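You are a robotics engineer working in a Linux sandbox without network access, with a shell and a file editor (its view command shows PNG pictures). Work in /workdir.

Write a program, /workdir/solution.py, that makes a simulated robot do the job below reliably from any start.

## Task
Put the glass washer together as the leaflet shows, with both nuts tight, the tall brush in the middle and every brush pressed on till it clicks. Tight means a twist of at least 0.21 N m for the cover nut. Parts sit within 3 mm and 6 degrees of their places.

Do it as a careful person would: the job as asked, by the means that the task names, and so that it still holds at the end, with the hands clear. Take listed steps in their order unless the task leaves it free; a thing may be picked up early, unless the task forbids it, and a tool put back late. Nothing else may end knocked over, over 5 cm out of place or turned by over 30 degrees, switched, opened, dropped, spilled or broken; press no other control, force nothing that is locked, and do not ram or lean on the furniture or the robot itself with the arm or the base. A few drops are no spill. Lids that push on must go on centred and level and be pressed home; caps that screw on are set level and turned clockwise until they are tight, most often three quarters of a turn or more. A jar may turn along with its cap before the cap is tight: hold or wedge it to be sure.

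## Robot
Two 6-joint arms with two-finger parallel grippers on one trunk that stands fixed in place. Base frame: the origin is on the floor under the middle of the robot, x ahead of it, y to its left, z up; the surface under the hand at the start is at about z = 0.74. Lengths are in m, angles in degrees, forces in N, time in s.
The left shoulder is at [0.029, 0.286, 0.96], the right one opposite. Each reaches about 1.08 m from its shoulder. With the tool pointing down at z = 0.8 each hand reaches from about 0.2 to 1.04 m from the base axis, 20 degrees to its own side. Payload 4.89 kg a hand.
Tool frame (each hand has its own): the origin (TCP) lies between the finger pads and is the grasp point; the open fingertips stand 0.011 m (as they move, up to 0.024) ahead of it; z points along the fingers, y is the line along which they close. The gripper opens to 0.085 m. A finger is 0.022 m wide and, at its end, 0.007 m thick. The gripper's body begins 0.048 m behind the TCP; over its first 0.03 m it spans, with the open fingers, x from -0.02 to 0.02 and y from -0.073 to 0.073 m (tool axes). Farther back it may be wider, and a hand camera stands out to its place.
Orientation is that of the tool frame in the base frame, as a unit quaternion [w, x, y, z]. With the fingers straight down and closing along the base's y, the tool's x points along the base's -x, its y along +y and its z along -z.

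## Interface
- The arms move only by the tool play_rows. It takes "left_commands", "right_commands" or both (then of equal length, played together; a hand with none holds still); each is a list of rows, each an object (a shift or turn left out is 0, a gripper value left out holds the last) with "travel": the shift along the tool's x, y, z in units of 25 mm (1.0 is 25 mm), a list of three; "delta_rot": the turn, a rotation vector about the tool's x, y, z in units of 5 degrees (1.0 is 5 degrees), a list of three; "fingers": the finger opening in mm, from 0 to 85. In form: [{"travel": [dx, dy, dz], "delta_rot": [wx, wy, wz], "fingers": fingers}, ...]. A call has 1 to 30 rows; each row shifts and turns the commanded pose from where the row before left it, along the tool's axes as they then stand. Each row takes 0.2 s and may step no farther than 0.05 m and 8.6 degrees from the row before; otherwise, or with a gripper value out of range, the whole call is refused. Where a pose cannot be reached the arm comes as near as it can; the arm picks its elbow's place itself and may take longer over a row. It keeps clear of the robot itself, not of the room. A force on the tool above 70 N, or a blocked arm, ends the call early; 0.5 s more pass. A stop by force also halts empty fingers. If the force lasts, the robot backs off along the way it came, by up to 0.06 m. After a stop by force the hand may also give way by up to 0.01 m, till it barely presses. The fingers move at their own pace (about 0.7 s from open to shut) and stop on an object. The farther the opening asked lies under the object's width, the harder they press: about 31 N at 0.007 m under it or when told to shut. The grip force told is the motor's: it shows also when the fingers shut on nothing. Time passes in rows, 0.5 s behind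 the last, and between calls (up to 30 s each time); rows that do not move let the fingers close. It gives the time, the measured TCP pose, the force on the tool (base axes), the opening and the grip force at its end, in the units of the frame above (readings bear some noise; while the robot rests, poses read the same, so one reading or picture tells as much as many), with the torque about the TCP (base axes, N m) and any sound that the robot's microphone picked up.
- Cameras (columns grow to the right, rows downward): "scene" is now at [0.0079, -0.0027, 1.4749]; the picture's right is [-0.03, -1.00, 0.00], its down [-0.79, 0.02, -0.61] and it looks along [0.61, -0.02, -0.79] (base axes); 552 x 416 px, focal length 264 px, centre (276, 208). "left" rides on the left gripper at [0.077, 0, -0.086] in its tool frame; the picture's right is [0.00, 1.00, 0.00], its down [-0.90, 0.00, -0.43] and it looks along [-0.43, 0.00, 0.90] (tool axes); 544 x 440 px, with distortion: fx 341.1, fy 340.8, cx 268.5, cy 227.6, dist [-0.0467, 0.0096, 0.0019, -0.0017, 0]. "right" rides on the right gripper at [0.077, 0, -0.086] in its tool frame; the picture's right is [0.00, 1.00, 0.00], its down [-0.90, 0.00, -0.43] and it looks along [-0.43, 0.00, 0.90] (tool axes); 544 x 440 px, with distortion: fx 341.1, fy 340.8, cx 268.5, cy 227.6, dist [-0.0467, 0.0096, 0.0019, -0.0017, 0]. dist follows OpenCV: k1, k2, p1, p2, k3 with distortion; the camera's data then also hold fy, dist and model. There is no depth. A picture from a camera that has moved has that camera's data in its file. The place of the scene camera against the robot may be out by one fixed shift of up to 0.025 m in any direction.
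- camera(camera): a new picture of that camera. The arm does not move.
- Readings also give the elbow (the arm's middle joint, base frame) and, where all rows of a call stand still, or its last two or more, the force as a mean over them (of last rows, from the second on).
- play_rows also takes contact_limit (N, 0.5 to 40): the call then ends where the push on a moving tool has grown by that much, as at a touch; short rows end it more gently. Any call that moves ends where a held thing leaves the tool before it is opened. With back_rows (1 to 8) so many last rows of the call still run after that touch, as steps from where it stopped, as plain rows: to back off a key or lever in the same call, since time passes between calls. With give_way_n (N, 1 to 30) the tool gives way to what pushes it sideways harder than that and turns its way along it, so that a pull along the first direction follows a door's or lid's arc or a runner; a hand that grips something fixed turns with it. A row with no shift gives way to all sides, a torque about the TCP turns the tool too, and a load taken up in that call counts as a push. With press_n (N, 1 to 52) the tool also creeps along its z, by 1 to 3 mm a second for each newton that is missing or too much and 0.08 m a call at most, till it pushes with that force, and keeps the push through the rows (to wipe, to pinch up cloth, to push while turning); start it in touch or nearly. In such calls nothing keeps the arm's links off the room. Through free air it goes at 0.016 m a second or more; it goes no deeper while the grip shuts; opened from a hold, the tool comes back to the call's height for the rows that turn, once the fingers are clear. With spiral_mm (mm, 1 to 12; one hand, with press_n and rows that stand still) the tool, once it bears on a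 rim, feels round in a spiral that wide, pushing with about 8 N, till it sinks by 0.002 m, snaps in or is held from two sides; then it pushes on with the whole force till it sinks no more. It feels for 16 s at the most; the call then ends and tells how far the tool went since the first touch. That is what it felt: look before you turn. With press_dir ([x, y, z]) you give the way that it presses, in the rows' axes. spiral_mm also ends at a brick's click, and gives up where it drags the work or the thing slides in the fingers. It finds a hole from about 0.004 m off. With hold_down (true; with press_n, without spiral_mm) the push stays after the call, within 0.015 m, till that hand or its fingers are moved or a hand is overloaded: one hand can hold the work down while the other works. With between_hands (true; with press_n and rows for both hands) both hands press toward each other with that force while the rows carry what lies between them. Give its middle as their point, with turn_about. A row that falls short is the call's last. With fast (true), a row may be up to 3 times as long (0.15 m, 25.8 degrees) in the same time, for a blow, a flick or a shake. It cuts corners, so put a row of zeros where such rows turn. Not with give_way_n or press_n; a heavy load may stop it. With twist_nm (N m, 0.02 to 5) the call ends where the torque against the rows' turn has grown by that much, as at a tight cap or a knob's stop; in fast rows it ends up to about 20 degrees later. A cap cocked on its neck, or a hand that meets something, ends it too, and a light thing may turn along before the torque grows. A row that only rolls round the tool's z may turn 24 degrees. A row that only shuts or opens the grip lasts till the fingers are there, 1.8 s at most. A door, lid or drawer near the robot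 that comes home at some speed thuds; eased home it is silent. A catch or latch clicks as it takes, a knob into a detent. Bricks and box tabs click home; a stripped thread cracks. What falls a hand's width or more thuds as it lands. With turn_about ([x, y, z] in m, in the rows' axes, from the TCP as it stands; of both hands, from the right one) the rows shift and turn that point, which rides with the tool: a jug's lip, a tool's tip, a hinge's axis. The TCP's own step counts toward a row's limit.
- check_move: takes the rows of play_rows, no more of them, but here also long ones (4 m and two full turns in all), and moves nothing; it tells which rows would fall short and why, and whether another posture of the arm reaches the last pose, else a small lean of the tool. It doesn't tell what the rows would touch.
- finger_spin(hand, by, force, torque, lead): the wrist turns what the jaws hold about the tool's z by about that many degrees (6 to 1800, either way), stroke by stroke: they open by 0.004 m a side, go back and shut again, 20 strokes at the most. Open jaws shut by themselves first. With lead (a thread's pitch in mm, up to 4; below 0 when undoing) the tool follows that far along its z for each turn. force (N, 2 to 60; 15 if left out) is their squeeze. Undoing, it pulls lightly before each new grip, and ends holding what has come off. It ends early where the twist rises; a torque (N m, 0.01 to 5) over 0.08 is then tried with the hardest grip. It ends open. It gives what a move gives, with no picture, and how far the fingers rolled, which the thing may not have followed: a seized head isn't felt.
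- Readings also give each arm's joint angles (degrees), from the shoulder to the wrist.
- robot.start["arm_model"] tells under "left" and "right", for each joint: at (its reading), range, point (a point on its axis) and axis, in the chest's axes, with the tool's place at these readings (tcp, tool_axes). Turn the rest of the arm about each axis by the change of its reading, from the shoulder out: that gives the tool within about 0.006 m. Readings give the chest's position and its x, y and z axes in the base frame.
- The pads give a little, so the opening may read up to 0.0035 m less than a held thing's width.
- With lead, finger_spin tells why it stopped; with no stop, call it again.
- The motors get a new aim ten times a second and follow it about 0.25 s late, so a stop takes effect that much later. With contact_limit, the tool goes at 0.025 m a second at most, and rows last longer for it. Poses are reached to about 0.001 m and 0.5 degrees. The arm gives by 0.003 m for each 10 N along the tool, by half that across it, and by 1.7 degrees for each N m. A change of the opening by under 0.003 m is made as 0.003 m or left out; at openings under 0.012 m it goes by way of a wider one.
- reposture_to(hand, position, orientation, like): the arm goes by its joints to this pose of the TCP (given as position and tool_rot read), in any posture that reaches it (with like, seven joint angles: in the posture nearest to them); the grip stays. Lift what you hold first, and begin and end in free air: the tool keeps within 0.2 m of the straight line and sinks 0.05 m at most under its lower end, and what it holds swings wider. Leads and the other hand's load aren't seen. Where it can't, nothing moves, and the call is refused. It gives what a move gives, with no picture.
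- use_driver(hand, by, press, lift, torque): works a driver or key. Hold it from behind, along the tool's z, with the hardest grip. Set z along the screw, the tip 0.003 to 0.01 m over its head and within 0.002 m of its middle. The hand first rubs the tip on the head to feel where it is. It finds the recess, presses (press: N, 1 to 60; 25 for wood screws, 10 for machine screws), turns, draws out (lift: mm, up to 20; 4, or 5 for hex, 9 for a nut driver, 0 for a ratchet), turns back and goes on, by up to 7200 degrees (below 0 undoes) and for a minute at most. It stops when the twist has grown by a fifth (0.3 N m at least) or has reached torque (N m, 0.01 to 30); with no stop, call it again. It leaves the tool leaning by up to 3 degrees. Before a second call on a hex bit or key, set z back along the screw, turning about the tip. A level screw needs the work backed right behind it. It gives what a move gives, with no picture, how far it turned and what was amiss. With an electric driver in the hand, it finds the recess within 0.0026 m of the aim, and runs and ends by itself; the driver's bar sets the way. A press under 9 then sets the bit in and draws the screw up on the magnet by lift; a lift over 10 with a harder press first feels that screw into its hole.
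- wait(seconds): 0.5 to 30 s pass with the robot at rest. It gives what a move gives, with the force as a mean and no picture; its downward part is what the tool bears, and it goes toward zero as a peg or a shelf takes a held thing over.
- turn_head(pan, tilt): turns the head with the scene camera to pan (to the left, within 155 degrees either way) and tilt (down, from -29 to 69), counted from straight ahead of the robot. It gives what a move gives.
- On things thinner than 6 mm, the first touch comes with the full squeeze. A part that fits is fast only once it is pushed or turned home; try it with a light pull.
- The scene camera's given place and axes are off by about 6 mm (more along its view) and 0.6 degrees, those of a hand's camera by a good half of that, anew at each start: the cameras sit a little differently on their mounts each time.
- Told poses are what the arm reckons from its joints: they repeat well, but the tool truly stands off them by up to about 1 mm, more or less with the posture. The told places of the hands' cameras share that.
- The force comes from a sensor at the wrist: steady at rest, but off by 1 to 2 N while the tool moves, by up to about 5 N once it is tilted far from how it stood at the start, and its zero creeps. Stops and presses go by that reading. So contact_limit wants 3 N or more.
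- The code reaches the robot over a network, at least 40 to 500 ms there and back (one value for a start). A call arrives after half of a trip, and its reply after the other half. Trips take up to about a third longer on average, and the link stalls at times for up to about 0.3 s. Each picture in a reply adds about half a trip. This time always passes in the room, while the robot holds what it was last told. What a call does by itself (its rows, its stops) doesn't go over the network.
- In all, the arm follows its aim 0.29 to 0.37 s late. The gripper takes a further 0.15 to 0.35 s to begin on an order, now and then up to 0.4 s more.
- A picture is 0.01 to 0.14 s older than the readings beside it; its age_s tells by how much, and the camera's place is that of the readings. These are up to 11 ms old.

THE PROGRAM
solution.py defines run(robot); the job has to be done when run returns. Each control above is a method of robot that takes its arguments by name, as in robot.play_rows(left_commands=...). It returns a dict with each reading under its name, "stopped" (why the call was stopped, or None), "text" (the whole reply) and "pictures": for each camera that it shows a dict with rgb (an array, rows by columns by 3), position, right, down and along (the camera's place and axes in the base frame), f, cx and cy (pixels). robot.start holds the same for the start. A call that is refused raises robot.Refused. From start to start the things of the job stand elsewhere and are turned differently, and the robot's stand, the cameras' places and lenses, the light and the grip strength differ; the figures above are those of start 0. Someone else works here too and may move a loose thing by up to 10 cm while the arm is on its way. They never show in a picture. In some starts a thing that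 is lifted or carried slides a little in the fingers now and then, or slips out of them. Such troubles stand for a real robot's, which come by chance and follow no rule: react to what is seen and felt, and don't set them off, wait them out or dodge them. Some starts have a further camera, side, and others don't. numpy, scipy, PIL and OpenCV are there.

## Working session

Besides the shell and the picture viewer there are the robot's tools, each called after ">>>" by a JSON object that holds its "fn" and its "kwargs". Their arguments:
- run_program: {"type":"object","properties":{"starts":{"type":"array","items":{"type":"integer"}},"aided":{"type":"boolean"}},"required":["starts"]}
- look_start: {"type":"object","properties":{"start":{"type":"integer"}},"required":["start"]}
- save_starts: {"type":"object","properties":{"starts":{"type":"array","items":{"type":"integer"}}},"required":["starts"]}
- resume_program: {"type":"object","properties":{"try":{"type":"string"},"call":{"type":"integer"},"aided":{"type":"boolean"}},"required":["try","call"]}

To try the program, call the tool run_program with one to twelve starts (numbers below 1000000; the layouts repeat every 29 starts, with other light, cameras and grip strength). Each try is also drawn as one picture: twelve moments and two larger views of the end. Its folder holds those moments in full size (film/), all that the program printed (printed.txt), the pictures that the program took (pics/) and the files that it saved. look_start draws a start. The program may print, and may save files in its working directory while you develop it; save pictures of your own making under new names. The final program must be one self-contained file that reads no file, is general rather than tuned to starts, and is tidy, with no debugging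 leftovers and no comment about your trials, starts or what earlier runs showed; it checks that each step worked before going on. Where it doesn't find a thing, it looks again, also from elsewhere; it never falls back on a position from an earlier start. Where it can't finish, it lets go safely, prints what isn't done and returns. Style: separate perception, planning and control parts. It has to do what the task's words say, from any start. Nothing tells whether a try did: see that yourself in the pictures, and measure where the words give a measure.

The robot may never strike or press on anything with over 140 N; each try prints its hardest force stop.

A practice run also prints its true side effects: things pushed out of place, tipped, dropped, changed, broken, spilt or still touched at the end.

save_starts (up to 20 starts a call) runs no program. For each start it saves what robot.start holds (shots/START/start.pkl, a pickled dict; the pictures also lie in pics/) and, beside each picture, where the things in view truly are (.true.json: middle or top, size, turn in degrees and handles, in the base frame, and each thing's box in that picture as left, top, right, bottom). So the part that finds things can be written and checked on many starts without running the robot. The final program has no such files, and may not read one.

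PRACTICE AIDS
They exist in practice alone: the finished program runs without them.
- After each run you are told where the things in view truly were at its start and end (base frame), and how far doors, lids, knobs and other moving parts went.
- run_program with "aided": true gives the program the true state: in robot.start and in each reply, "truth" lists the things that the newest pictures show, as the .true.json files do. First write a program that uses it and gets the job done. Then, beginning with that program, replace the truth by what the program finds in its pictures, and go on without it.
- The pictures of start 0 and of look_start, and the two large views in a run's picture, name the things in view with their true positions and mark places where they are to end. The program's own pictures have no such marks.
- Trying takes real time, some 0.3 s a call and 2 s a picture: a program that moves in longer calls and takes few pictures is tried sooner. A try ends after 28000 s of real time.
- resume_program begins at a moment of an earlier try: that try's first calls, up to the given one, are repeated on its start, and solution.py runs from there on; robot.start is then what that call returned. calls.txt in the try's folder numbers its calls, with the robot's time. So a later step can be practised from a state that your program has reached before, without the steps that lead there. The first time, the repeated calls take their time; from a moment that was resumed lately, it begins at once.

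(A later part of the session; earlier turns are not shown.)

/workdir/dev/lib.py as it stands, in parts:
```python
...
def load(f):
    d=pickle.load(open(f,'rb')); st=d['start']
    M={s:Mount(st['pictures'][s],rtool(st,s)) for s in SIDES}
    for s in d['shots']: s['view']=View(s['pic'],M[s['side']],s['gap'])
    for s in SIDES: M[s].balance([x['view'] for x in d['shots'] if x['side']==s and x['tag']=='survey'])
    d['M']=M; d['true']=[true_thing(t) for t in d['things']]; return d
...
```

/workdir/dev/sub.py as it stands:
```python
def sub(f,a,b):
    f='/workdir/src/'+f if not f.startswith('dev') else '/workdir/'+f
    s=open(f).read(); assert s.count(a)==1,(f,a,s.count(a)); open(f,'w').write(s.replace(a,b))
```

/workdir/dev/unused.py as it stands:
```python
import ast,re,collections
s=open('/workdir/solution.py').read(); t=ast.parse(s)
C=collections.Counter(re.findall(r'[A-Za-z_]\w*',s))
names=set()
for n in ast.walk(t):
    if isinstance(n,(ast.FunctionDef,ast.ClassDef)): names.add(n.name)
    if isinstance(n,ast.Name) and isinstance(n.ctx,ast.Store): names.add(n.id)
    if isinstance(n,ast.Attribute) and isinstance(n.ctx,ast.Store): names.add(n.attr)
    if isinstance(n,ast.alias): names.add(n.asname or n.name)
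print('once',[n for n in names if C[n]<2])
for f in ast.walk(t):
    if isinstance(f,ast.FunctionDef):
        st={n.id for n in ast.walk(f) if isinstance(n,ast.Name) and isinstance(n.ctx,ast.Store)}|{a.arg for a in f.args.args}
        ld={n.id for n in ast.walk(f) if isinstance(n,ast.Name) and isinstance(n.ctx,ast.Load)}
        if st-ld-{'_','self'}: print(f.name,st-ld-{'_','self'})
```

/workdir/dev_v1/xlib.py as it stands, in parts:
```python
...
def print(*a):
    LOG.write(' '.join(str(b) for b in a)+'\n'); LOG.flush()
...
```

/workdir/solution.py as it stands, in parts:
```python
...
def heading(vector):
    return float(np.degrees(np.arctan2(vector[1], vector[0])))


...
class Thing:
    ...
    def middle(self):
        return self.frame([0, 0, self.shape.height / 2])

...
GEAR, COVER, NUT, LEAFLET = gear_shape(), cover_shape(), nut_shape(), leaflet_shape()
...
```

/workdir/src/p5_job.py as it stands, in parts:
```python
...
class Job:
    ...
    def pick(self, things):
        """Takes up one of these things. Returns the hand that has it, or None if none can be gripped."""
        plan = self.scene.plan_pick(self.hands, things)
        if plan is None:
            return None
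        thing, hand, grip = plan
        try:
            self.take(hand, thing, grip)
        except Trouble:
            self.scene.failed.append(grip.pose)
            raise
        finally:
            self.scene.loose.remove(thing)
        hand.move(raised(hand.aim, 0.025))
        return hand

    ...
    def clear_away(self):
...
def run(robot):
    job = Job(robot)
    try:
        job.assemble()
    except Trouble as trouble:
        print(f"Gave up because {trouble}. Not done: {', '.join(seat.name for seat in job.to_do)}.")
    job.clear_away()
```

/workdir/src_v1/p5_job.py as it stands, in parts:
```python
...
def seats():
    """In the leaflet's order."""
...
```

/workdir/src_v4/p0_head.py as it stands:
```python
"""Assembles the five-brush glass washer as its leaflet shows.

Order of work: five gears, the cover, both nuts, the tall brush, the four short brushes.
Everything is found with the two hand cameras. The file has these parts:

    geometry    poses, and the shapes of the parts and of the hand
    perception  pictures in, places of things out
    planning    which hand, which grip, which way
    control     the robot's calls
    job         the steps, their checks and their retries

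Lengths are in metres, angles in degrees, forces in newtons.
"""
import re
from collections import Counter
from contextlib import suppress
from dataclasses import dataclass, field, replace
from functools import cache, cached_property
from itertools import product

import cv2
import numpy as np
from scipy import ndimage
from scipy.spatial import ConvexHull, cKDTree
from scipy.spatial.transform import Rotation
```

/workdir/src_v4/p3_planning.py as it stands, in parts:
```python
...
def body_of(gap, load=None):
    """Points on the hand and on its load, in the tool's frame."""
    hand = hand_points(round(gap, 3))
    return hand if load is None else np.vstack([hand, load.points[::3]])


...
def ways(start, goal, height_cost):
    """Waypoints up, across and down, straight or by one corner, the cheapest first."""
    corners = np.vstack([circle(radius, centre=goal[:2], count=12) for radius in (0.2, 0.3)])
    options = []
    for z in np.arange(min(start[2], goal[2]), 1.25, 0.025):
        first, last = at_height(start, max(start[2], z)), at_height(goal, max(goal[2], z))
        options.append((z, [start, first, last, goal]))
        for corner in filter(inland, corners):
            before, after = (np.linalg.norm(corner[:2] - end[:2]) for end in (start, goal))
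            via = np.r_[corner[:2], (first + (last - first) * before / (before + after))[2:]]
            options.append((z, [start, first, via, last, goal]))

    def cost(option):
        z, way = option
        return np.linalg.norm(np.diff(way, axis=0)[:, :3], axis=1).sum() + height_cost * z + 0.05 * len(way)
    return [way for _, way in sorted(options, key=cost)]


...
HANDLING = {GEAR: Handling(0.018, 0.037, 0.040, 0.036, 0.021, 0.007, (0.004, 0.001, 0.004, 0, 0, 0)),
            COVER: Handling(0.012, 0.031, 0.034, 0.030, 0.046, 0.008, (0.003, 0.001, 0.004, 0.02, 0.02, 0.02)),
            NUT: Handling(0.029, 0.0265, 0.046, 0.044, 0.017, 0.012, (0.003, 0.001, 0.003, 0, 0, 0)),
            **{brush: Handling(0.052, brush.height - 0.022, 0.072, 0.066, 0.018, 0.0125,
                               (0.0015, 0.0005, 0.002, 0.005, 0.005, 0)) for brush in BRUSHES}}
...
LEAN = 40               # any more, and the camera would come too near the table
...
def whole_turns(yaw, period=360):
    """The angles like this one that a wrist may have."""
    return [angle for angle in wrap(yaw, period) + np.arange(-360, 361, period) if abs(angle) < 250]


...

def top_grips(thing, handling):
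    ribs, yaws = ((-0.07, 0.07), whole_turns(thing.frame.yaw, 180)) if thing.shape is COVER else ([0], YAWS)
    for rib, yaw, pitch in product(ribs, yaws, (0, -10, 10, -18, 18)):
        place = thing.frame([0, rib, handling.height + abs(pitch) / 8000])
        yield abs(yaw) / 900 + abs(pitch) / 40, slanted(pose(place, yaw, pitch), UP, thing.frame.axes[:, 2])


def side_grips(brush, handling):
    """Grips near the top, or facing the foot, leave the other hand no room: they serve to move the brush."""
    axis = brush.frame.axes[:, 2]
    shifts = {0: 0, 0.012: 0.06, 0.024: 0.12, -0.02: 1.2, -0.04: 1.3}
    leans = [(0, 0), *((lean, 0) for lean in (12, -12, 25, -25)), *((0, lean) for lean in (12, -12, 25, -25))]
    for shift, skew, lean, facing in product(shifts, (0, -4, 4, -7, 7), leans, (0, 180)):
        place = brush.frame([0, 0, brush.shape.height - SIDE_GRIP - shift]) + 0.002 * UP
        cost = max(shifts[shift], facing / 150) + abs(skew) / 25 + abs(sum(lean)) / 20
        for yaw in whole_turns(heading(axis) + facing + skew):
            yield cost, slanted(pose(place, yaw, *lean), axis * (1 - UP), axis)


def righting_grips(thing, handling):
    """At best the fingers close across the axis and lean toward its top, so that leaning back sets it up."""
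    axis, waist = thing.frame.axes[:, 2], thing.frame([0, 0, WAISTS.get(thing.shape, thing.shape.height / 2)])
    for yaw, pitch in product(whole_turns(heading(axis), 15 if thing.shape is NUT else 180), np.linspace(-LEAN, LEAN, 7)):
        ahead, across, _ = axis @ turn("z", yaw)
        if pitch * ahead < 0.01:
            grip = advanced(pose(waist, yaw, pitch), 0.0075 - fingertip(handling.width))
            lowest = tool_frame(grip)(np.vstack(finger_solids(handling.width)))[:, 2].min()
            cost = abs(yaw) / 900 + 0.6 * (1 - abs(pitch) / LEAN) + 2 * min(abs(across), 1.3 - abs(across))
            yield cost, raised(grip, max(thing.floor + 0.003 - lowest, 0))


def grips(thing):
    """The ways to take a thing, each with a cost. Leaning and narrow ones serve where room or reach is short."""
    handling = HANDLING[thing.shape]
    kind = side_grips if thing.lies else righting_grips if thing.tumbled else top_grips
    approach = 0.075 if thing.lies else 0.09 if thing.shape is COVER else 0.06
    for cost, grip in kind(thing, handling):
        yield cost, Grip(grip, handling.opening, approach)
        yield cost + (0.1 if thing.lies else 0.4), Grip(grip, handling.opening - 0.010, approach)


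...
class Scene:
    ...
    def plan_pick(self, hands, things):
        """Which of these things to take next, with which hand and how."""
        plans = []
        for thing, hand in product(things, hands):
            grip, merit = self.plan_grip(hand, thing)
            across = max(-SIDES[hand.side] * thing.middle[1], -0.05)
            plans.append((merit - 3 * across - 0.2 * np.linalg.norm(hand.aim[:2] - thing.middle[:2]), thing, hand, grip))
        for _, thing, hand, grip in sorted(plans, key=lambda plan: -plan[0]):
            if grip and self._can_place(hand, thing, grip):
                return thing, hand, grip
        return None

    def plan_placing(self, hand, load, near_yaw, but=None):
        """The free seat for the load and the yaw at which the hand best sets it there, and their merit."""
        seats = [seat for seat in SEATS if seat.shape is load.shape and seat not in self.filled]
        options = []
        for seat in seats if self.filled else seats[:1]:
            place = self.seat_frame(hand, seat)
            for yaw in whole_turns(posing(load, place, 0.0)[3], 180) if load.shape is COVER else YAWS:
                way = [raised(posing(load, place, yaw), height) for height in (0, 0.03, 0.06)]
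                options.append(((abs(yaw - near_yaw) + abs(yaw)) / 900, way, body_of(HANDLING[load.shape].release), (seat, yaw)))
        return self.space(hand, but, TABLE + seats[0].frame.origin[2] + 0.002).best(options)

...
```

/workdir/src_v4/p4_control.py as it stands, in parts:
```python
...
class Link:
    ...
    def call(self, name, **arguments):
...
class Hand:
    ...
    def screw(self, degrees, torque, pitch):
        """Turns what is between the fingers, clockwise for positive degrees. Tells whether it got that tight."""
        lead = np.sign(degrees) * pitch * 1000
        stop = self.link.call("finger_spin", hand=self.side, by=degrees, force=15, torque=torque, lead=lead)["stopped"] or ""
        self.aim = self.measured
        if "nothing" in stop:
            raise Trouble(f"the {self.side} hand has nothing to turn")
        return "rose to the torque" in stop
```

```bash
cd /workdir; cat > /tmp/e.py <<'E'
exec(open('/workdir/dev/sub.py').read())
sub('p3_planning.py','''    for yaw, pitch in product(whole_turns(heading(axis), 15 if thing.shape is NUT else 180), np.linspace(-LEAN, LEAN, 7)):
''','''    yaws = whole_turns(heading(axis), 15 if thing.shape is NUT else 180)
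    for yaw, pitch in product(yaws, np.linspace(-LEAN, LEAN, 7)):
''')
sub('p3_planning.py','''            plans.append((merit - 3 * across - 0.2 * np.linalg.norm(hand.aim[:2] - thing.middle[:2]), thing, hand, grip))
''','''            way = np.linalg.norm(hand.aim[:2] - thing.middle[:2])
            plans.append((merit - 3 * across - 0.2 * way, thing, hand, grip))
''')
sub('p3_planning.py','''        options = []
        for seat in seats if self.filled else seats[:1]:
''','''        body, options = body_of(HANDLING[load.shape].release), []
        for seat in seats if self.filled else seats[:1]:
''')
sub('p3_planning.py','''way, body_of(HANDLING[load.shape].release), (seat, yaw)))''','''way, body, (seat, yaw)))''')
sub('p3_planning.py','''def top_grips(thing, handling):
    ribs,''','''def top_grips(thing):
    """The cover is taken by one of its ribs, anything else round its axis."""
    handling = HANDLING[thing.shape]
    ribs,''')
sub('p3_planning.py','def side_grips(brush, handling):','def side_grips(brush):')
sub('p3_planning.py','''def righting_grips(thing, handling):
    """At best the fingers close across the axis and lean toward its top, so that leaning back sets it up."""
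''','''def righting_grips(thing):
    """At best the fingers close across the axis and lean toward its top, so that leaning back sets it up."""
    handling = HANDLING[thing.shape]
''')
sub('p3_planning.py','kind(thing, handling):','kind(thing):')
sub('p4_control.py','''        stop = self.link.call("finger_spin", hand=self.side, by=degrees, force=15, torque=torque, lead=lead)["stopped"] or ""
        self.aim = self.measured
''','''        reply = self.link.call("finger_spin", hand=self.side, by=degrees, force=15, torque=torque, lead=lead)
        self.aim, stop = self.measured, reply["stopped"] or ""
''')
sub('p5_job.py','''    job.clear_away()''','''    finally:
        job.clear_away()''')
sub('p0_head.py','''Everything is found with the two hand cameras. The file has these parts:
''','''Everything is found with the two hand cameras, by fitting the parts' outlines to the pictures.
A brush that lies on its side is passed to the other hand, which takes it by its top. When a check
fails, the hands are freed, the table is surveyed anew and the step is tried again.

The file has these parts:
''')
E
python /tmp/e.py; python dev/build.py final; python dev/unused.py; awk 'length>120' solution.py; grep -n 'LOG\|print(\|open(' solution.py; tail -12 solution.py; timeout 500 python dev/t_plan.py 0 7 2>&1 | tail -20 | cut -c1-200
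```

```text
1877 lines
once ['__matmul__', '__call__', 'run', '__post_init__']
1875:        print(f"Gave up because {trouble}. Not done: {', '.join(seat.name for seat in job.to_do)}.")
            with suppress(Trouble):
                self.stand_back(hand)


def run(robot):
    job = Job(robot)
    try:
        job.assemble()
    except Trouble as trouble:
        print(f"Gave up because {trouble}. Not done: {', '.join(seat.name for seat in job.to_do)}.")
    finally:
        job.clear_away()
0 80s tighten (True, np.float64(45.0)) | ho z 0.85 | put short brush 3 high 133 | put short brush 3 8s
7 64s tighten (True, np.float64(60.0)) | ho z 0.85 | put short brush 4 high 133
```

>>> {"fn": "run_program", "kwargs": {"starts": [100,101,102,103,104,105,106,107,108,109,110,111], "aided": false}}

```text
start 100: the program ran to its end; ended at 1193 s after 449 calls; force stops 0; side effects: none; picture: runs/024_start100/film.png
truly, at the start (base frame, m): glass washer base middle [0.623, -0.053, 0.767], turned -96.0 degrees; brush gear middle [0.446, 0.151, 0.769], turned -12.0 degrees; brush gear middle [0.415, -0.087, 0.769], turned -9.0 degrees; brush gear middle [0.456, 0.025, 0.769], turned -114.0 degrees; gear cover middle [0.62, 0.176, 0.753], turned -92.0 degrees; short brush middle [0.597, -0.524, 0.766], turned -31.0 degrees; short brush middle [0.792, -0.312, 0.766], turned 114.0 degrees; short brush middle [0.673, 0.355, 0.798], turned -64.0 degrees; short brush middle [0.426, 0.315, 0.766], turned 23.0 degrees; cover nut middle [0.599, -0.304, 0.749], turned -44.0 degrees; cover nut middle [0.7, -0.437, 0.749], turned -13.0 degrees; leaflet middle [0.848, 0.042, 0.873], turned -88.0 degrees
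truly, at the end (base frame, m): glass washer base middle [0.622, -0.053, 0.767], turned -96.0 degrees; brush gear middle [0.622, -0.053, 0.789], turned -12.0 degrees; brush gear middle [0.676, -0.009, 0.789], turned 6.0 degrees; brush gear middle [0.667, -0.107, 0.789], turned -129.0 degrees; brush gear middle [0.568, -0.097, 0.789], turned -115.0 degrees; gear cover middle [0.621, -0.052, 0.785], turned -96.0 degrees; tall brush middle [0.622, -0.053, 0.878], turned -91.0 degrees; short brush middle [0.568, -0.097, 0.858], turned -75.0 degrees; short brush middle [0.667, -0.107, 0.858], turned -119.0 degrees; short brush middle [0.578, 0.001, 0.858], turned -94.0 degrees; short brush middle [0.676, -0.009, 0.858], turned 104.0 degrees; cover nut middle [0.63, 0.022, 0.785], turned -64.0 degrees; cover nut middle [0.615, -0.128, 0.785], turned -40.0 degrees

start 101: the program ran to its end; ended at 1288 s after 522 calls; force stops 0; side effects: none; picture: runs/024_start101/film.png
truly, at the start (base frame, m): glass washer base middle [0.488, 0.054, 0.767], turned 86.0 degrees; brush gear middle [0.549, 0.207, 0.769], turned -2.0 degrees; brush gear middle [0.535, 0.346, 0.769], turned 166.0 degrees; brush gear middle [0.684, -0.384, 0.769], turned -160.0 degrees; brush gear middle [0.733, 0.068, 0.769], turned -130.0 degrees; brush gear middle [0.4, -0.243, 0.769], turned -122.0 degrees; gear cover middle [0.726, 0.267, 0.753], turned -96.0 degrees; tall brush middle [0.802, -0.125, 0.766], turned -90.0 degrees; short brush middle [0.526, -0.357, 0.766], turned -59.0 degrees; short brush middle [0.601, -0.148, 0.766], turned -11.0 degrees; short brush middle [0.739, 0.438, 0.766], turned -99.0 degrees; short brush middle [0.56, 0.508, 0.766],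 turned -48.0 degrees; cover nut middle [0.633, 0.049, 0.749], turned -114.0 degrees; cover nut middle [0.728, -0.147, 0.749], turned -15.0 degrees; leaflet middle [0.954, 0.096, 0.873], turned -89.0 degrees
truly, at the end (base frame, m): glass washer base middle [0.488, 0.055, 0.767], turned 86.0 degrees; brush gear middle [0.488, 0.055, 0.789], turned -1.0 degrees; brush gear middle [0.534, 0.001, 0.789], turned -174.0 degrees; brush gear middle [0.541, 0.1, 0.789], turned -61.0 degrees; brush gear middle [0.435, 0.009, 0.789], turned -106.0 degrees; gear cover middle [0.489, 0.055, 0.785], turned -94.0 degrees; tall brush middle [0.488, 0.055, 0.878], turned -90.0 degrees; short brush middle [0.435, 0.009, 0.858], turned -74.0 degrees; short brush middle [0.442, 0.107, 0.858], turned -105.0 degrees; short brush middle [0.534, 0.001, 0.858], turned 61.0 degrees; short brush middle [0.541, 0.1, 0.858], turned 106.0 degrees; cover nut middle [0.482, -0.02, 0.785], turned -142.0 degrees

start 102: the program ran to its end; ended at 1318 s after 512 calls; force stops 0; side effects: none; picture: runs/024_start102/film.png
truly, at the start (base frame, m): glass washer base middle [0.46, 0.0, 0.767], turned -90.0 degrees; brush gear middle [0.318, 0.173, 0.769], turned -171.0 degrees; brush gear middle [0.288, 0.278, 0.769], turned 50.0 degrees; brush gear middle [0.587, -0.458, 0.769], turned 72.0 degrees; brush gear middle [0.55, -0.308, 0.769], turned 152.0 degrees; brush gear middle [0.663, -0.26, 0.769], turned -95.0 degrees; gear cover middle [0.567, 0.223, 0.753], turned -94.0 degrees; tall brush middle [0.402, -0.182, 0.818], turned -136.0 degrees; short brush middle [0.419, -0.335, 0.766], turned -170.0 degrees; short brush middle [0.518, -0.176, 0.766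], turned -48.0 degrees; short brush middle [0.533, 0.448, 0.766], turned -76.0 degrees; short brush middle [0.362, 0.424, 0.766], turned -22.0 degrees; cover nut middle [0.618, 0.079, 0.749], turned 80.0 degrees; cover nut middle [0.673, -0.095, 0.749], turned -10.0 degrees; leaflet middle [0.789, 0.166, 0.873], turned -89.0 degrees
truly, at the end (base frame, m): glass washer base middle [0.459, 0.0, 0.767], turned -90.0 degrees; brush gear middle [0.459, 0.0, 0.789], turned -171.0 degrees; brush gear middle [0.41, -0.05, 0.789], turned 66.0 degrees; brush gear middle [0.509, -0.05, 0.789], turned -110.0 degrees; gear cover middle [0.458, 0.0, 0.785], turned -90.0 degrees; tall brush middle [0.459, 0.0, 0.878], turned -136.0 degrees; short brush middle [0.41, 0.05, 0.858], turned -105.0 degrees; short brush middle [0.509, -0.05, 0.858], turned -104.0 degrees; short brush middle [0.509, 0.049, 0.858], turned 104.0 degrees; short brush middle [0.41, -0.05, 0.858], turned 104.0 degrees; cover nut middle [0.459, -0.075, 0.785], turned 58.0 degrees

start 103: the program ran to its end; ended at 1113 s after 458 calls; force stops 0; side effects: none; picture: runs/024_start103/film.png
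truly, at the start (base frame, m): glass washer base middle [0.603, 0.0, 0.767], turned -6.0 degrees; brush gear middle [0.386, 0.022, 0.769], turned 160.0 degrees; brush gear middle [0.397, 0.309, 0.769], turned -12.0 degrees; brush gear middle [0.562, -0.164, 0.769], turned -177.0 degrees; brush gear middle [0.419, -0.102, 0.769], turned -177.0 degrees; brush gear middle [0.461, -0.36, 0.769], turned 69.0 degrees; gear cover middle [0.67, 0.225, 0.753], turned -87.0 degrees; tall brush middle [0.837, -0.181, 0.766], turned 8.0 degrees; short brush middle [0.66, -0.369, 0.766], turned -44.0 degrees; short brush middle [0.677, -0.165, 0.766], turned 36.0 degrees; short brush middle [0.679, 0.385, 0.766], turned -146.0 degrees; short brush middle [0.505, 0.472, 0.766], turned 32.0 degrees; cover nut middle [0.788, -0.326, 0.749], turned -103.0 degrees; cover nut middle [0.751, 0.009, 0.749], turned -173.0 degrees; leaflet middle [0.901, 0.129, 0.873], turned -86.0 degrees
truly, at the end (base frame, m): glass washer base middle [0.603, 0.0, 0.767], turned -6.0 degrees; brush gear middle [0.558, 0.055, 0.789], turned 130.0 degrees; brush gear middle [0.647, -0.054, 0.789], turned -44.0 degrees; brush gear middle [0.548, -0.044, 0.789], turned -162.0 degrees; brush gear middle [0.657, 0.044, 0.789], turned -162.0 degrees; brush gear middle [0.603, 0.0, 0.789], turned 69.0 degrees; gear cover middle [0.602, 0.001, 0.785], turned -6.0 degrees; tall brush middle [0.603, 0.0, 0.878], turned -89.0 degrees; short brush middle [0.657, 0.044, 0.858], turned -74.0 degrees; short brush middle [0.647, -0.054, 0.858], turned -120.0 degrees; short brush middle [0.548, -0.044, 0.858], turned 97.0 degrees; short brush middle [0.558, 0.055, 0.858], turned 61.0 degrees; cover nut middle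 [0.677, -0.008, 0.785], turned -65.0 degrees; cover nut middle [0.528, 0.008, 0.785], turned -137.0 degrees

start 104: the program ran to its end; ended at 1431 s after 626 calls; force stops 0; side effects: none; picture: runs/024_start104/film.png
truly, at the start (base frame, m): glass washer base middle [0.443, 0.225, 0.767], turned 104.0 degrees; brush gear middle [0.724, 0.093, 0.769], turned 72.0 degrees; brush gear middle [0.447, 0.458, 0.769], turned -149.0 degrees; brush gear middle [0.492, 0.015, 0.769], turned -138.0 degrees; brush gear middle [0.611, 0.086, 0.769], turned 92.0 degrees; brush gear middle [0.556, -0.286, 0.769], turned 93.0 degrees; gear cover middle [0.67, 0.275, 0.753], turned -87.0 degrees; tall brush middle [0.711, -0.296, 0.766], turned 150.0 degrees; short brush middle [0.424, -0.249, 0.766], turned 138.0 degrees; short brush middle [0.735, -0.103, 0.766], turned 155.0 degrees; short brush middle [0.648, 0.426, 0.766], turned -39.0 degrees; short brush middle [0.605, 0.556, 0.766], turned 16.0 degrees; cover nut middle [0.609, -0.122, 0.749], turned -54.0 degrees; cover nut middle [0.635, -0.185, 0.749], turned 83.0 degrees
truly, at the end (base frame, m): glass washer base middle [0.443, 0.225, 0.767], turned 104.0 degrees; brush gear middle [0.503, 0.189, 0.789], turned 72.0 degrees; brush gear middle [0.383, 0.261, 0.789], turned -149.0 degrees; brush gear middle [0.406, 0.165, 0.789], turned 123.0 degrees; gear cover middle [0.443, 0.225, 0.785], turned -76.0 degrees; tall brush middle [0.442, 0.225, 0.878], turned -89.0 degrees; short brush middle [0.479, 0.285, 0.858], turned 124.0 degrees; short brush middle [0.406, 0.165, 0.858], turned -59.0 degrees; short brush middle [0.383, 0.261, 0.858], turned 95.0 degrees; short brush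 middle [0.503, 0.189, 0.858], turned 90.0 degrees; cover nut middle [0.424, 0.298, 0.785], turned -80.0 degrees; cover nut middle [0.461, 0.152, 0.785], turned 55.0 degrees

start 105: the program ran to its end; ended at 1185 s after 464 calls; force stops 0; side effects: none; picture: runs/024_start105/film.png
truly, at the start (base frame, m): glass washer base middle [0.46, -0.1, 0.767], turned -90.0 degrees; brush gear middle [0.628, 0.397, 0.769], turned 20.0 degrees; brush gear middle [0.773, -0.388, 0.769], turned 92.0 degrees; gear cover middle [0.547, 0.113, 0.753], turned -86.0 degrees; tall brush middle [0.528, -0.413, 0.766], turned -97.0 degrees; short brush middle [0.624, -0.183, 0.766], turned 115.0 degrees; short brush middle [0.557, 0.277, 0.766], turned -148.0 degrees; cover nut middle [0.637, -0.394, 0.749], turned -25.0 degrees; leaflet middle [0.82, -0.057, 0.873], turned -81.0 degrees
truly, at the end (base frame, m): glass washer base middle [0.46, -0.1, 0.767], turned -90.0 degrees; brush gear middle [0.509, -0.15, 0.789], turned 6.0 degrees; brush gear middle [0.46, -0.1, 0.789], turned -146.0 degrees; brush gear middle [0.41, -0.149, 0.789], turned -144.0 degrees; gear cover middle [0.46, -0.1, 0.785], turned -90.0 degrees; tall brush middle [0.46, -0.1, 0.878], turned -91.0 degrees; short brush middle [0.41, -0.149, 0.858], turned -75.0 degrees; short brush middle [0.509, -0.051, 0.858], turned -74.0 degrees; short brush middle [0.41, -0.051, 0.858], turned 74.0 degrees; short brush middle [0.509, -0.15, 0.858], turned 75.0 degrees; cover nut middle [0.46, -0.175, 0.785], turned -45.0 degrees

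start 106: the program ran to its end; ended at 1293 s after 548 calls; force stops 0; side effects: none; picture: runs/024_start106/film.png
truly, at the start (base frame, m): glass washer base middle [0.416, -0.065, 0.767], turned -79.0 degrees; brush gear middle [0.325, 0.136, 0.769], turned -32.0 degrees; brush gear middle [0.482, 0.463, 0.769], turned 88.0 degrees; brush gear middle [0.589, -0.131, 0.769], turned 108.0 degrees; brush gear middle [0.565, -0.377, 0.769], turned -99.0 degrees; brush gear middle [0.34, -0.269, 0.769], turned 135.0 degrees; gear cover middle [0.538, 0.211, 0.753], turned -100.0 degrees; tall brush middle [0.704, -0.382, 0.766], turned 74.0 degrees; short brush middle [0.474, -0.309, 0.766], turned -98.0 degrees; short brush middle [0.722, -0.246, 0.766], turned 166.0 degrees; short brush middle [0.564, 0.371, 0.798], turned -103.0 degrees; short brush middle [0.349, 0.317, 0.766], turned -103.0 degrees; cover nut middle [0.574, -0.031, 0.749], turned 140.0 degrees; cover nut middle [0.672, -0.012, 0.749], turned -1.0 degrees; leaflet middle [0.826, 0.082, 0.873], turned -87.0 degrees
truly, at the end (base frame, m): glass washer base middle [0.415, -0.065, 0.767], turned -79.0 degrees; brush gear middle [0.357, -0.027, 0.789], turned -31.0 degrees; brush gear middle [0.376, -0.123, 0.789], turned 138.0 degrees; brush gear middle [0.474, -0.104, 0.789], turned -98.0 degrees; gear cover middle [0.416, -0.066, 0.785], turned -79.0 degrees; tall brush middle [0.415, -0.066, 0.878], turned -89.0 degrees; short brush middle [0.357, -0.027, 0.858], turned -90.0 degrees; short brush middle [0.454, -0.008, 0.858], turned -59.0 degrees; short brush middle [0.474, -0.104, 0.858], turned -118.0 degrees; short brush middle [0.376, -0.123, 0.858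], turned 99.0 degrees; cover nut middle [0.43, -0.139, 0.785], turned 116.0 degrees; cover nut middle [0.4, 0.008, 0.785], turned -12.0 degrees

start 107: the program ran to its end; ended at 1409 s after 531 calls; force stops 0; side effects: none; picture: runs/024_start107/film.png
truly, at the start (base frame, m): glass washer base middle [0.453, 0.042, 0.767], turned -16.0 degrees; brush gear middle [0.513, 0.487, 0.769], turned 105.0 degrees; brush gear middle [0.638, -0.149, 0.769], turned 44.0 degrees; brush gear middle [0.486, -0.146, 0.769], turned 64.0 degrees; gear cover middle [0.591, 0.284, 0.753], turned -173.0 degrees; tall brush middle [0.664, -0.435, 0.766], turned -33.0 degrees; short brush middle [0.49, -0.263, 0.766], turned 176.0 degrees; short brush middle [0.755, 0.438, 0.766], turned 176.0 degrees; cover nut middle [0.599, -0.291, 0.749], turned -33.0 degrees; cover nut middle [0.622, 0.035, 0.749], turned 68.0 degrees; leaflet middle [0.818, 0.115, 0.873], turned -86.0 degrees
truly, at the end (base frame, m): glass washer base middle [0.453, 0.042, 0.767], turned -16.0 degrees; brush gear middle [0.514, 0.076, 0.789], turned 106.0 degrees; brush gear middle [0.392, 0.008, 0.789], turned -173.0 degrees; brush gear middle [0.486, -0.019, 0.789], turned 8.0 degrees; brush gear middle [0.453, 0.042, 0.789], turned -151.0 degrees; gear cover middle [0.453, 0.042, 0.785], turned 164.0 degrees; tall brush middle [0.453, 0.042, 0.878], turned -85.0 degrees; short brush middle [0.419, 0.103, 0.858], turned -119.0 degrees; short brush middle [0.514, 0.076, 0.858], turned -90.0 degrees; short brush middle [0.486, -0.019, 0.858], turned 60.0 degrees; short brush middle [0.392, 0.008, 0.858], turned 85.0 degrees; cover nut middle [0.525, 0.021, 0.785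], turned 4.0 degrees; cover nut middle [0.381, 0.063, 0.785], turned 112.0 degrees

start 108: the program ran to its end; ended at 1481 s after 584 calls; force stops 0; side effects: none; picture: runs/024_start108/film.png
truly, at the start (base frame, m): glass washer base middle [0.398, 0.151, 0.767], turned 80.0 degrees; brush gear middle [0.404, 0.395, 0.769], turned -88.0 degrees; brush gear middle [0.616, 0.067, 0.769], turned 91.0 degrees; brush gear middle [0.793, -0.21, 0.769], turned 148.0 degrees; brush gear middle [0.547, -0.094, 0.769], turned 50.0 degrees; brush gear middle [0.376, -0.149, 0.769], turned 165.0 degrees; gear cover middle [0.625, 0.266, 0.753], turned -91.0 degrees; tall brush middle [0.651, -0.376, 0.766], turned 158.0 degrees; short brush middle [0.412, -0.379, 0.766], turned 69.0 degrees; short brush middle [0.543, -0.261, 0.766], turned 5.0 degrees; short brush middle [0.768, 0.419, 0.766], turned -92.0 degrees; short brush middle [0.527, 0.441, 0.766], turned -144.0 degrees; cover nut middle [0.639, -0.174, 0.749], turned -83.0 degrees; cover nut middle [0.691, -0.033, 0.749], turned -109.0 degrees; leaflet middle [0.835, 0.074, 0.873], turned -91.0 degrees
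truly, at the end (base frame, m): glass washer base middle [0.398, 0.151, 0.767], turned 80.0 degrees; brush gear middle [0.456, 0.191, 0.789], turned -88.0 degrees; brush gear middle [0.397, 0.151, 0.789], turned 91.0 degrees; brush gear middle [0.437, 0.094, 0.789], turned 162.0 degrees; brush gear middle [0.34, 0.112, 0.789], turned -179.0 degrees; gear cover middle [0.397, 0.153, 0.785], turned -101.0 degrees; tall brush middle [0.397, 0.151, 0.878], turned -96.0 degrees; short brush middle [0.34, 0.112, 0.858], turned 98.0 degrees; short brush middle [0.358, 0.209, 0.858], turned -120.0 degrees; short brush middle [0.437, 0.094, 0.858], turned 60.0 degrees; short brush middle [0.456, 0.191, 0.858], turned 105.0 degrees; cover nut middle [0.384, 0.078, 0.785], turned -109.0 degrees; cover nut middle [0.411, 0.225, 0.785], turned -128.0 degrees

start 109: the program ran to its end; ended at 1291 s after 476 calls; force stops 0; side effects: none; picture: runs/024_start109/film.png
truly, at the start (base frame, m): glass washer base middle [0.477, 0.056, 0.767], turned 174.0 degrees; brush gear middle [0.615, -0.132, 0.769], turned 11.0 degrees; brush gear middle [0.345, -0.292, 0.769], turned -120.0 degrees; brush gear middle [0.512, -0.199, 0.769], turned 5.0 degrees; gear cover middle [0.62, 0.275, 0.753], turned -87.0 degrees; tall brush middle [0.388, -0.107, 0.766], turned -172.0 degrees; short brush middle [0.559, -0.441, 0.766], turned 29.0 degrees; short brush middle [0.638, -0.279, 0.766], turned -80.0 degrees; short brush middle [0.708, 0.439, 0.766], turned 73.0 degrees; short brush middle [0.517, 0.441, 0.766], turned 172.0 degrees; cover nut middle [0.507, -0.088, 0.749], turned 55.0 degrees; cover nut middle [0.632, 0.06, 0.749], turned 26.0 degrees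; leaflet middle [0.843, 0.12, 0.873], turned -89.0 degrees
truly, at the end (base frame, m): glass washer base middle [0.477, 0.056, 0.767], turned 174.0 degrees; brush gear middle [0.477, 0.055, 0.789], turned 12.0 degrees; brush gear middle [0.531, 0.099, 0.789], turned 135.0 degrees; brush gear middle [0.422, 0.011, 0.789], turned -105.0 degrees; brush gear middle [0.52, 0.001, 0.789], turned -9.0 degrees; gear cover middle [0.477, 0.055, 0.785], turned -6.0 degrees; tall brush middle [0.477, 0.055, 0.878], turned -89.0 degrees; short brush middle [0.531, 0.099, 0.858], turned -81.0 degrees; short brush middle [0.422, 0.011, 0.858], turned -75.0 degrees; short brush middle [0.433, 0.11, 0.858], turned 59.0 degrees; short brush middle [0.52, 0.001, 0.858], turned 55.0 degrees; cover nut middle [0.402, 0.063, 0.785], turned 52.0 degrees

start 110: the program ran to its end; ended at 1089 s after 468 calls; force stops 0; side effects: none; picture: runs/024_start110/film.png
truly, at the start (base frame, m): glass washer base middle [0.567, 0.059, 0.767], turned -93.0 degrees; brush gear middle [0.574, -0.109, 0.769], turned -57.0 degrees; brush gear middle [0.399, 0.003, 0.769], turned 171.0 degrees; brush gear middle [0.458, -0.19, 0.769], turned 48.0 degrees; gear cover middle [0.628, 0.32, 0.753], turned -92.0 degrees; tall brush middle [0.776, -0.27, 0.766], turned 146.0 degrees; short brush middle [0.444, -0.359, 0.766], turned 28.0 degrees; short brush middle [0.572, -0.29, 0.766], turned 100.0 degrees; short brush middle [0.663, 0.501, 0.766], turned -125.0 degrees; cover nut middle [0.736, 0.021, 0.749], turned 158.0 degrees; cover nut middle [0.857, -0.105, 0.749], turned -33.0 degrees; leaflet middle [0.91, 0.175, 0.873], turned -86.0 degrees
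truly, at the end (base frame, m): glass washer base middle [0.566, 0.059, 0.767], turned -93.0 degrees; brush gear middle [0.566, 0.059, 0.789], turned 99.0 degrees; brush gear middle [0.514, 0.012, 0.789], turned 144.0 degrees; brush gear middle [0.613, 0.007, 0.789], turned -72.0 degrees; brush gear middle [0.618, 0.106, 0.789], turned -174.0 degrees; gear cover middle [0.565, 0.06, 0.785], turned -93.0 degrees; tall brush middle [0.566, 0.059, 0.878], turned -90.0 degrees; short brush middle [0.519, 0.111, 0.858], turned -104.0 degrees; short brush middle [0.613, 0.007, 0.858], turned -118.0 degrees; short brush middle [0.618, 0.106, 0.858], turned 104.0 degrees; short brush middle [0.514, 0.012, 0.858], turned 104.0 degrees; cover nut middle [0.562, -0.016, 0.785], turned 129.0 degrees; cover nut middle [0.57, 0.134, 0.785], turned -7.0 degrees

start 111: the program ran to its end; ended at 1135 s after 468 calls; force stops 0; side effects: none; picture: runs/024_start111/film.png
truly, at the start (base frame, m): glass washer base middle [0.49, 0.048, 0.767], turned -92.0 degrees; brush gear middle [0.366, 0.214, 0.769], turned -158.0 degrees; brush gear middle [0.333, 0.043, 0.769], turned -173.0 degrees; brush gear middle [0.764, -0.183, 0.769], turned -160.0 degrees; brush gear middle [0.694, -0.341, 0.769], turned -55.0 degrees; brush gear middle [0.393, -0.15, 0.769], turned 54.0 degrees; gear cover middle [0.608, 0.265, 0.753], turned -95.0 degrees; tall brush middle [0.565, -0.133, 0.766], turned 36.0 degrees; short brush middle [0.45, -0.351, 0.766], turned -70.0 degrees; short brush middle [0.562, -0.232, 0.766], turned -140.0 degrees; short brush middle [0.573, 0.464, 0.766], turned 10.0 degrees; short brush middle [0.392, 0.348, 0.766], turned -96.0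 degrees; cover nut middle [0.676, 0.029, 0.749], turned -145.0 degrees; cover nut middle [0.619, 0.098, 0.749], turned -8.0 degrees; leaflet middle [0.856, 0.114, 0.873], turned -96.0 degrees
truly, at the end (base frame, m): glass washer base middle [0.49, 0.048, 0.767], turned -92.0 degrees; brush gear middle [0.49, 0.048, 0.789], turned -159.0 degrees; brush gear middle [0.541, 0.096, 0.789], turned -146.0 degrees; brush gear middle [0.439, 0.0, 0.789], turned -41.0 degrees; brush gear middle [0.538, -0.003, 0.789], turned 39.0 degrees; gear cover middle [0.49, 0.048, 0.785], turned -92.0 degrees; tall brush middle [0.49, 0.048, 0.878], turned -91.0 degrees; short brush middle [0.442, 0.1, 0.858], turned -104.0 degrees; short brush middle [0.538, -0.003, 0.858], turned -119.0 degrees; short brush middle [0.541, 0.096, 0.858], turned 105.0 degrees; short brush middle [0.439, 0.0, 0.858], turned 106.0 degrees; cover nut middle [0.492, 0.123, 0.785], turned -168.0 degrees; cover nut middle [0.487, -0.027, 0.785], turned -30.0 degrees
```

```bash
cd /workdir; cp solution.py solution_v5_final.py.bak; ls runs/024_start101 runs/024_start101/film; cat runs/024_start1*/printed.txt; grep -n -i 'finger_spin' runs/024_start101/calls.txt | cut -c1-300 | head -20; sed -n '400,410p' runs/024_start101/calls.txt | cut -c1-250
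```

```text
runs/024_start101:
calls.txt
film
film.png
pics
printed.txt
solution.py

runs/024_start101/film:
00_0s.png
01_44s.png
02_81s.png
03_131s.png
04_196s.png
05_277s.png
06_391s.png
07_546s.png
08_811s.png
09_980s.png
10_1148s.png
11_1288s.png
262:262 462.7 s finger_spin
265:265 490.9 s finger_spin
267:267 518.1 s finger_spin
269:269 545.5 s finger_spin
271:271 572.7 s finger_spin
275:275 602.1 s finger_spin
278:278 622.6 s finger_spin
314:314 708.4 s finger_spin
317:317 742.3 s finger_spin
319:319 775.8 s finger_spin
323:323 811.1 s finger_spin
326:326 845.0 s finger_spin
328:328 877.9 s finger_spin
330:330 893.7 s finger_spin
400 1047.1 s check_move
401 1053.5 s play_rows
402 1053.7 s camera
403 1055.2 s play_rows
404 1056.3 s play_rows
405 1057.3 s play_rows
406 1059.6 s play_rows
407 1061.7 s play_rows
408 1062.7 s play_rows
409 1064.2 s play_rows
410 1065.4 s play_rows
```

View /workdir/runs/024_start101/film.png

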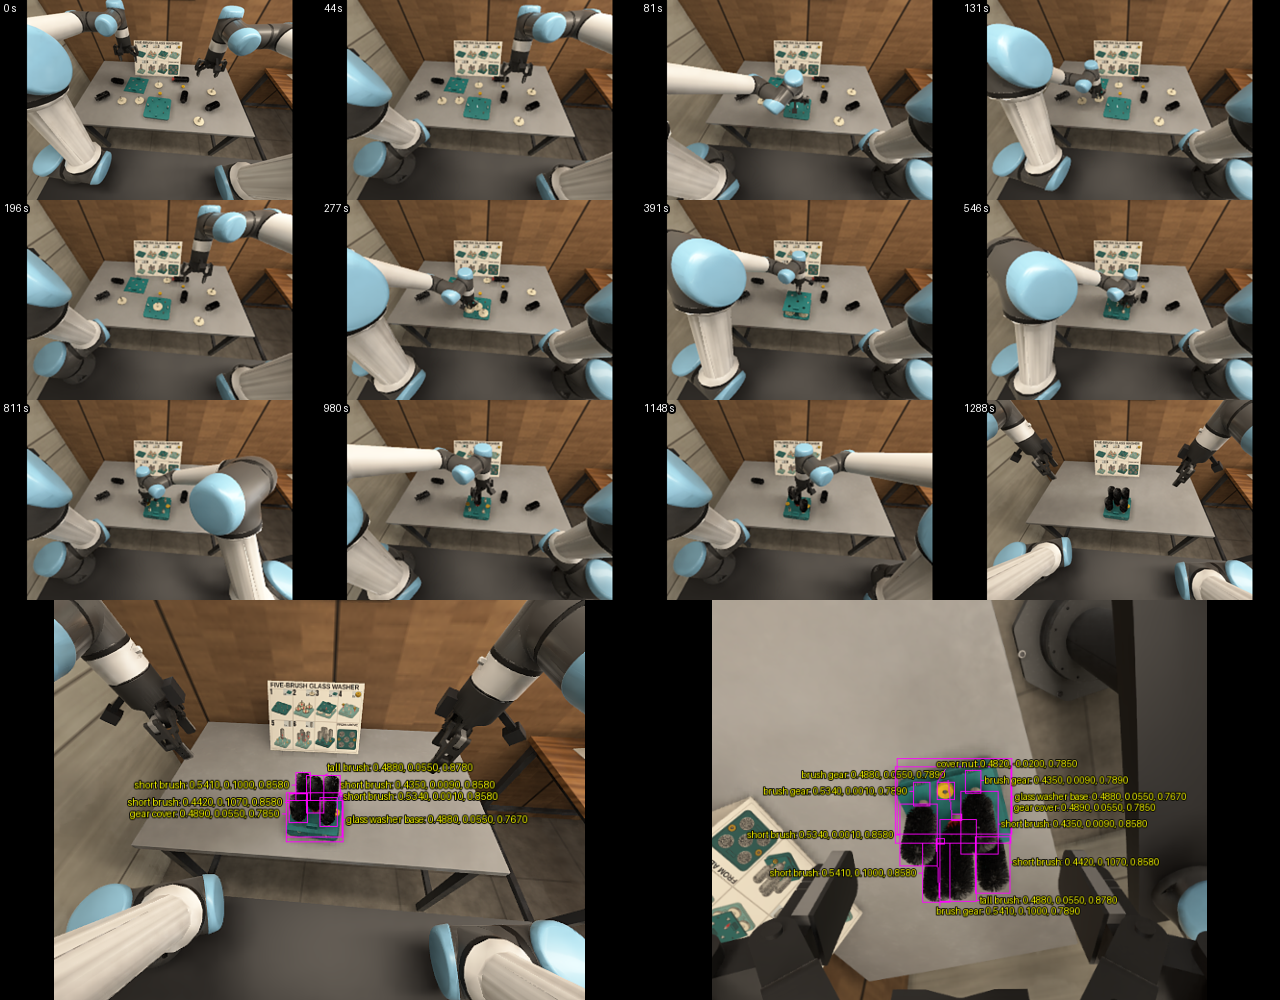

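```bash
cd /workdir; ls runs/024_start101/pics | tail -4; cat > dev/ends.py <<'E'
import sys,glob,cv2,numpy as np
ims=[]
for r in sys.argv[2:]:
    f=sorted(glob.glob(f'/workdir/runs/{sys.argv[1]}_start{r}/pics/*.png')+glob.glob(f'/workdir/runs/{sys.argv[1]}_start{r}/pics/*.jpg'))
    for g in (f[-1],):
        im=cv2.imread(g); cv2.putText(im,r,(8,30),0,1,(0,0,255),2); ims.append(cv2.resize(im,(408,330)))
while len(ims)%4: ims.append(np.zeros_like(ims[0]))
cv2.imwrite('/tmp/s.png',np.vstack([np.hstack(ims[k:k+4]) for k in range(0,len(ims),4)]))
E
python dev/ends.py 024 100 101 102 103 104 105 106 107 108 109 110 111
```

```text
558_right.json
558_right.png
570_right.json
570_right.png
```

View /tmp/s.png

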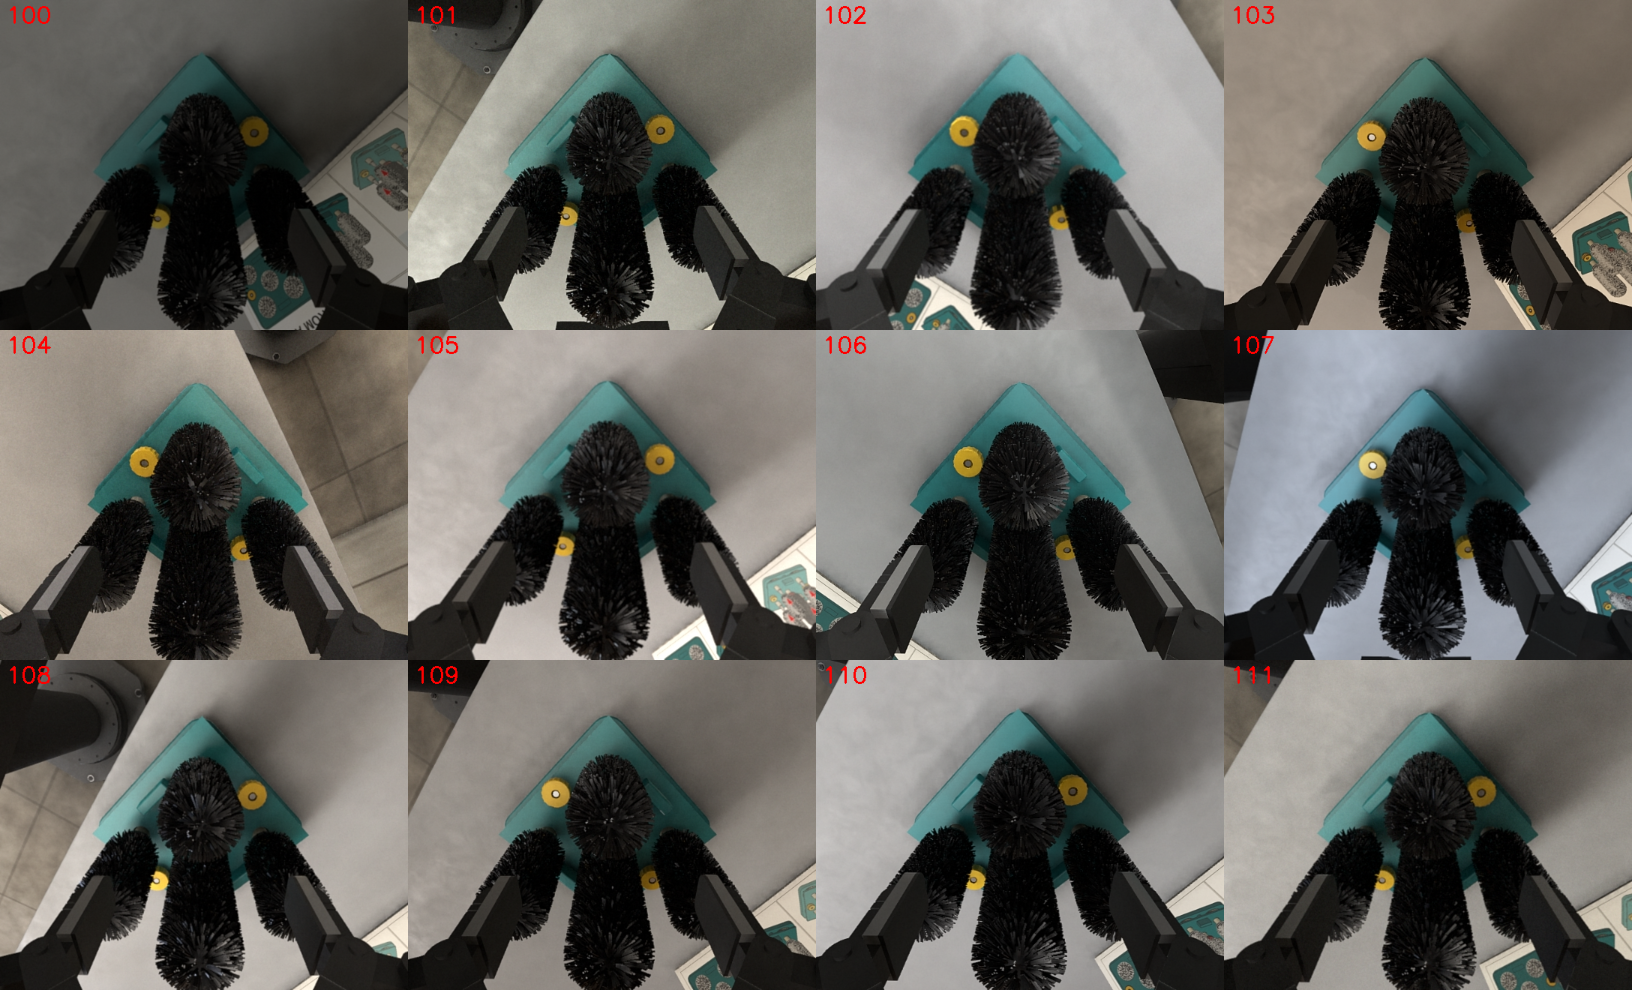

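```bash
cd /workdir; grep -h ' screw ' runs/023_start14/log.txt | tail -3 | cut -c1-200; grep -h ' top ' runs/023_start*/log.txt | awk '{print $NF}' | sort -n | tr '\n' ' '; echo; grep -h ' press ' runs/02[0-3]_start*/log.txt | awk '{print $NF}' | sort | uniq -c | sort -rn | head -5; sed -n '276,284p;328,334p' runs/024_start101/calls.txt
cat > solution.py <<'E'
import numpy as np
def run(robot):
    s=robot.start; side=min(("left","right"),key=lambda k:s[k+"_position"][2])
    def rows(r,**k): return robot.play_rows(**{side+"_commands":r},**k)
    def show(tag,r): print(tag,"gap %.4f"%r[side+"_finger_gap"],"grip",r[side+"_grasp_force"],"j6 %.1f"%r[side+"_joint angles"][-1],"Mz %.3f"%r[side+"_wrist_torque"][2],(r.get("stopped") or "")[:60])
    show("start",s)
    show("grip",rows([{"fingers":0}]))
    for k in range(14):
        r=rows([{"delta_rot":[0,0,0.1]},{},{},{}]); show("cw %.1f"%(0.5*k+0.5),r)
        if abs(r[side+"_wrist_torque"][2])>0.42: break
    rows([{"fingers":46}])
E
```

```text
[1371 c771 p189] screw L [-0.2  0.7 -0.7] [-179.9    0.     0.3] F [ 0.3 -0.1  0.5]   360.0 3
[1398 c774 p189] screw L [ 0.   0.7 -0.8] [-179.7   -0.2    0.3] F [ 0.2 -0.2  0.7]   360.0 3
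[1419 c778 p189] screw L [ 0.3  0.6 -0.8] [-18.9  -0.    0.1] F [ 0.4 -0.7  0.2]  the twist at the wrist rose to the torqu 8.0 2
0.7 0.8 1.0 1.1 1.1 1.2 1.2 1.2 1.2 1.2 1.4 1.5 1.6 1.6 1.7 1.7 2.0 
    133 snap
      1 1.9]
276 607.6 s play_rows
277 608.7 s play_rows
278 622.6 s finger_spin
279 624.1 s play_rows
280 625.1 s play_rows
281 626.8 s play_rows
282 628.6 s play_rows
283 629.7 s play_rows
284 630.0 s check_move
328 877.9 s finger_spin
329 879.6 s play_rows
330 893.7 s finger_spin
331 895.2 s play_rows
332 896.3 s play_rows
333 898.0 s play_rows
334 899.9 s play_rows
```

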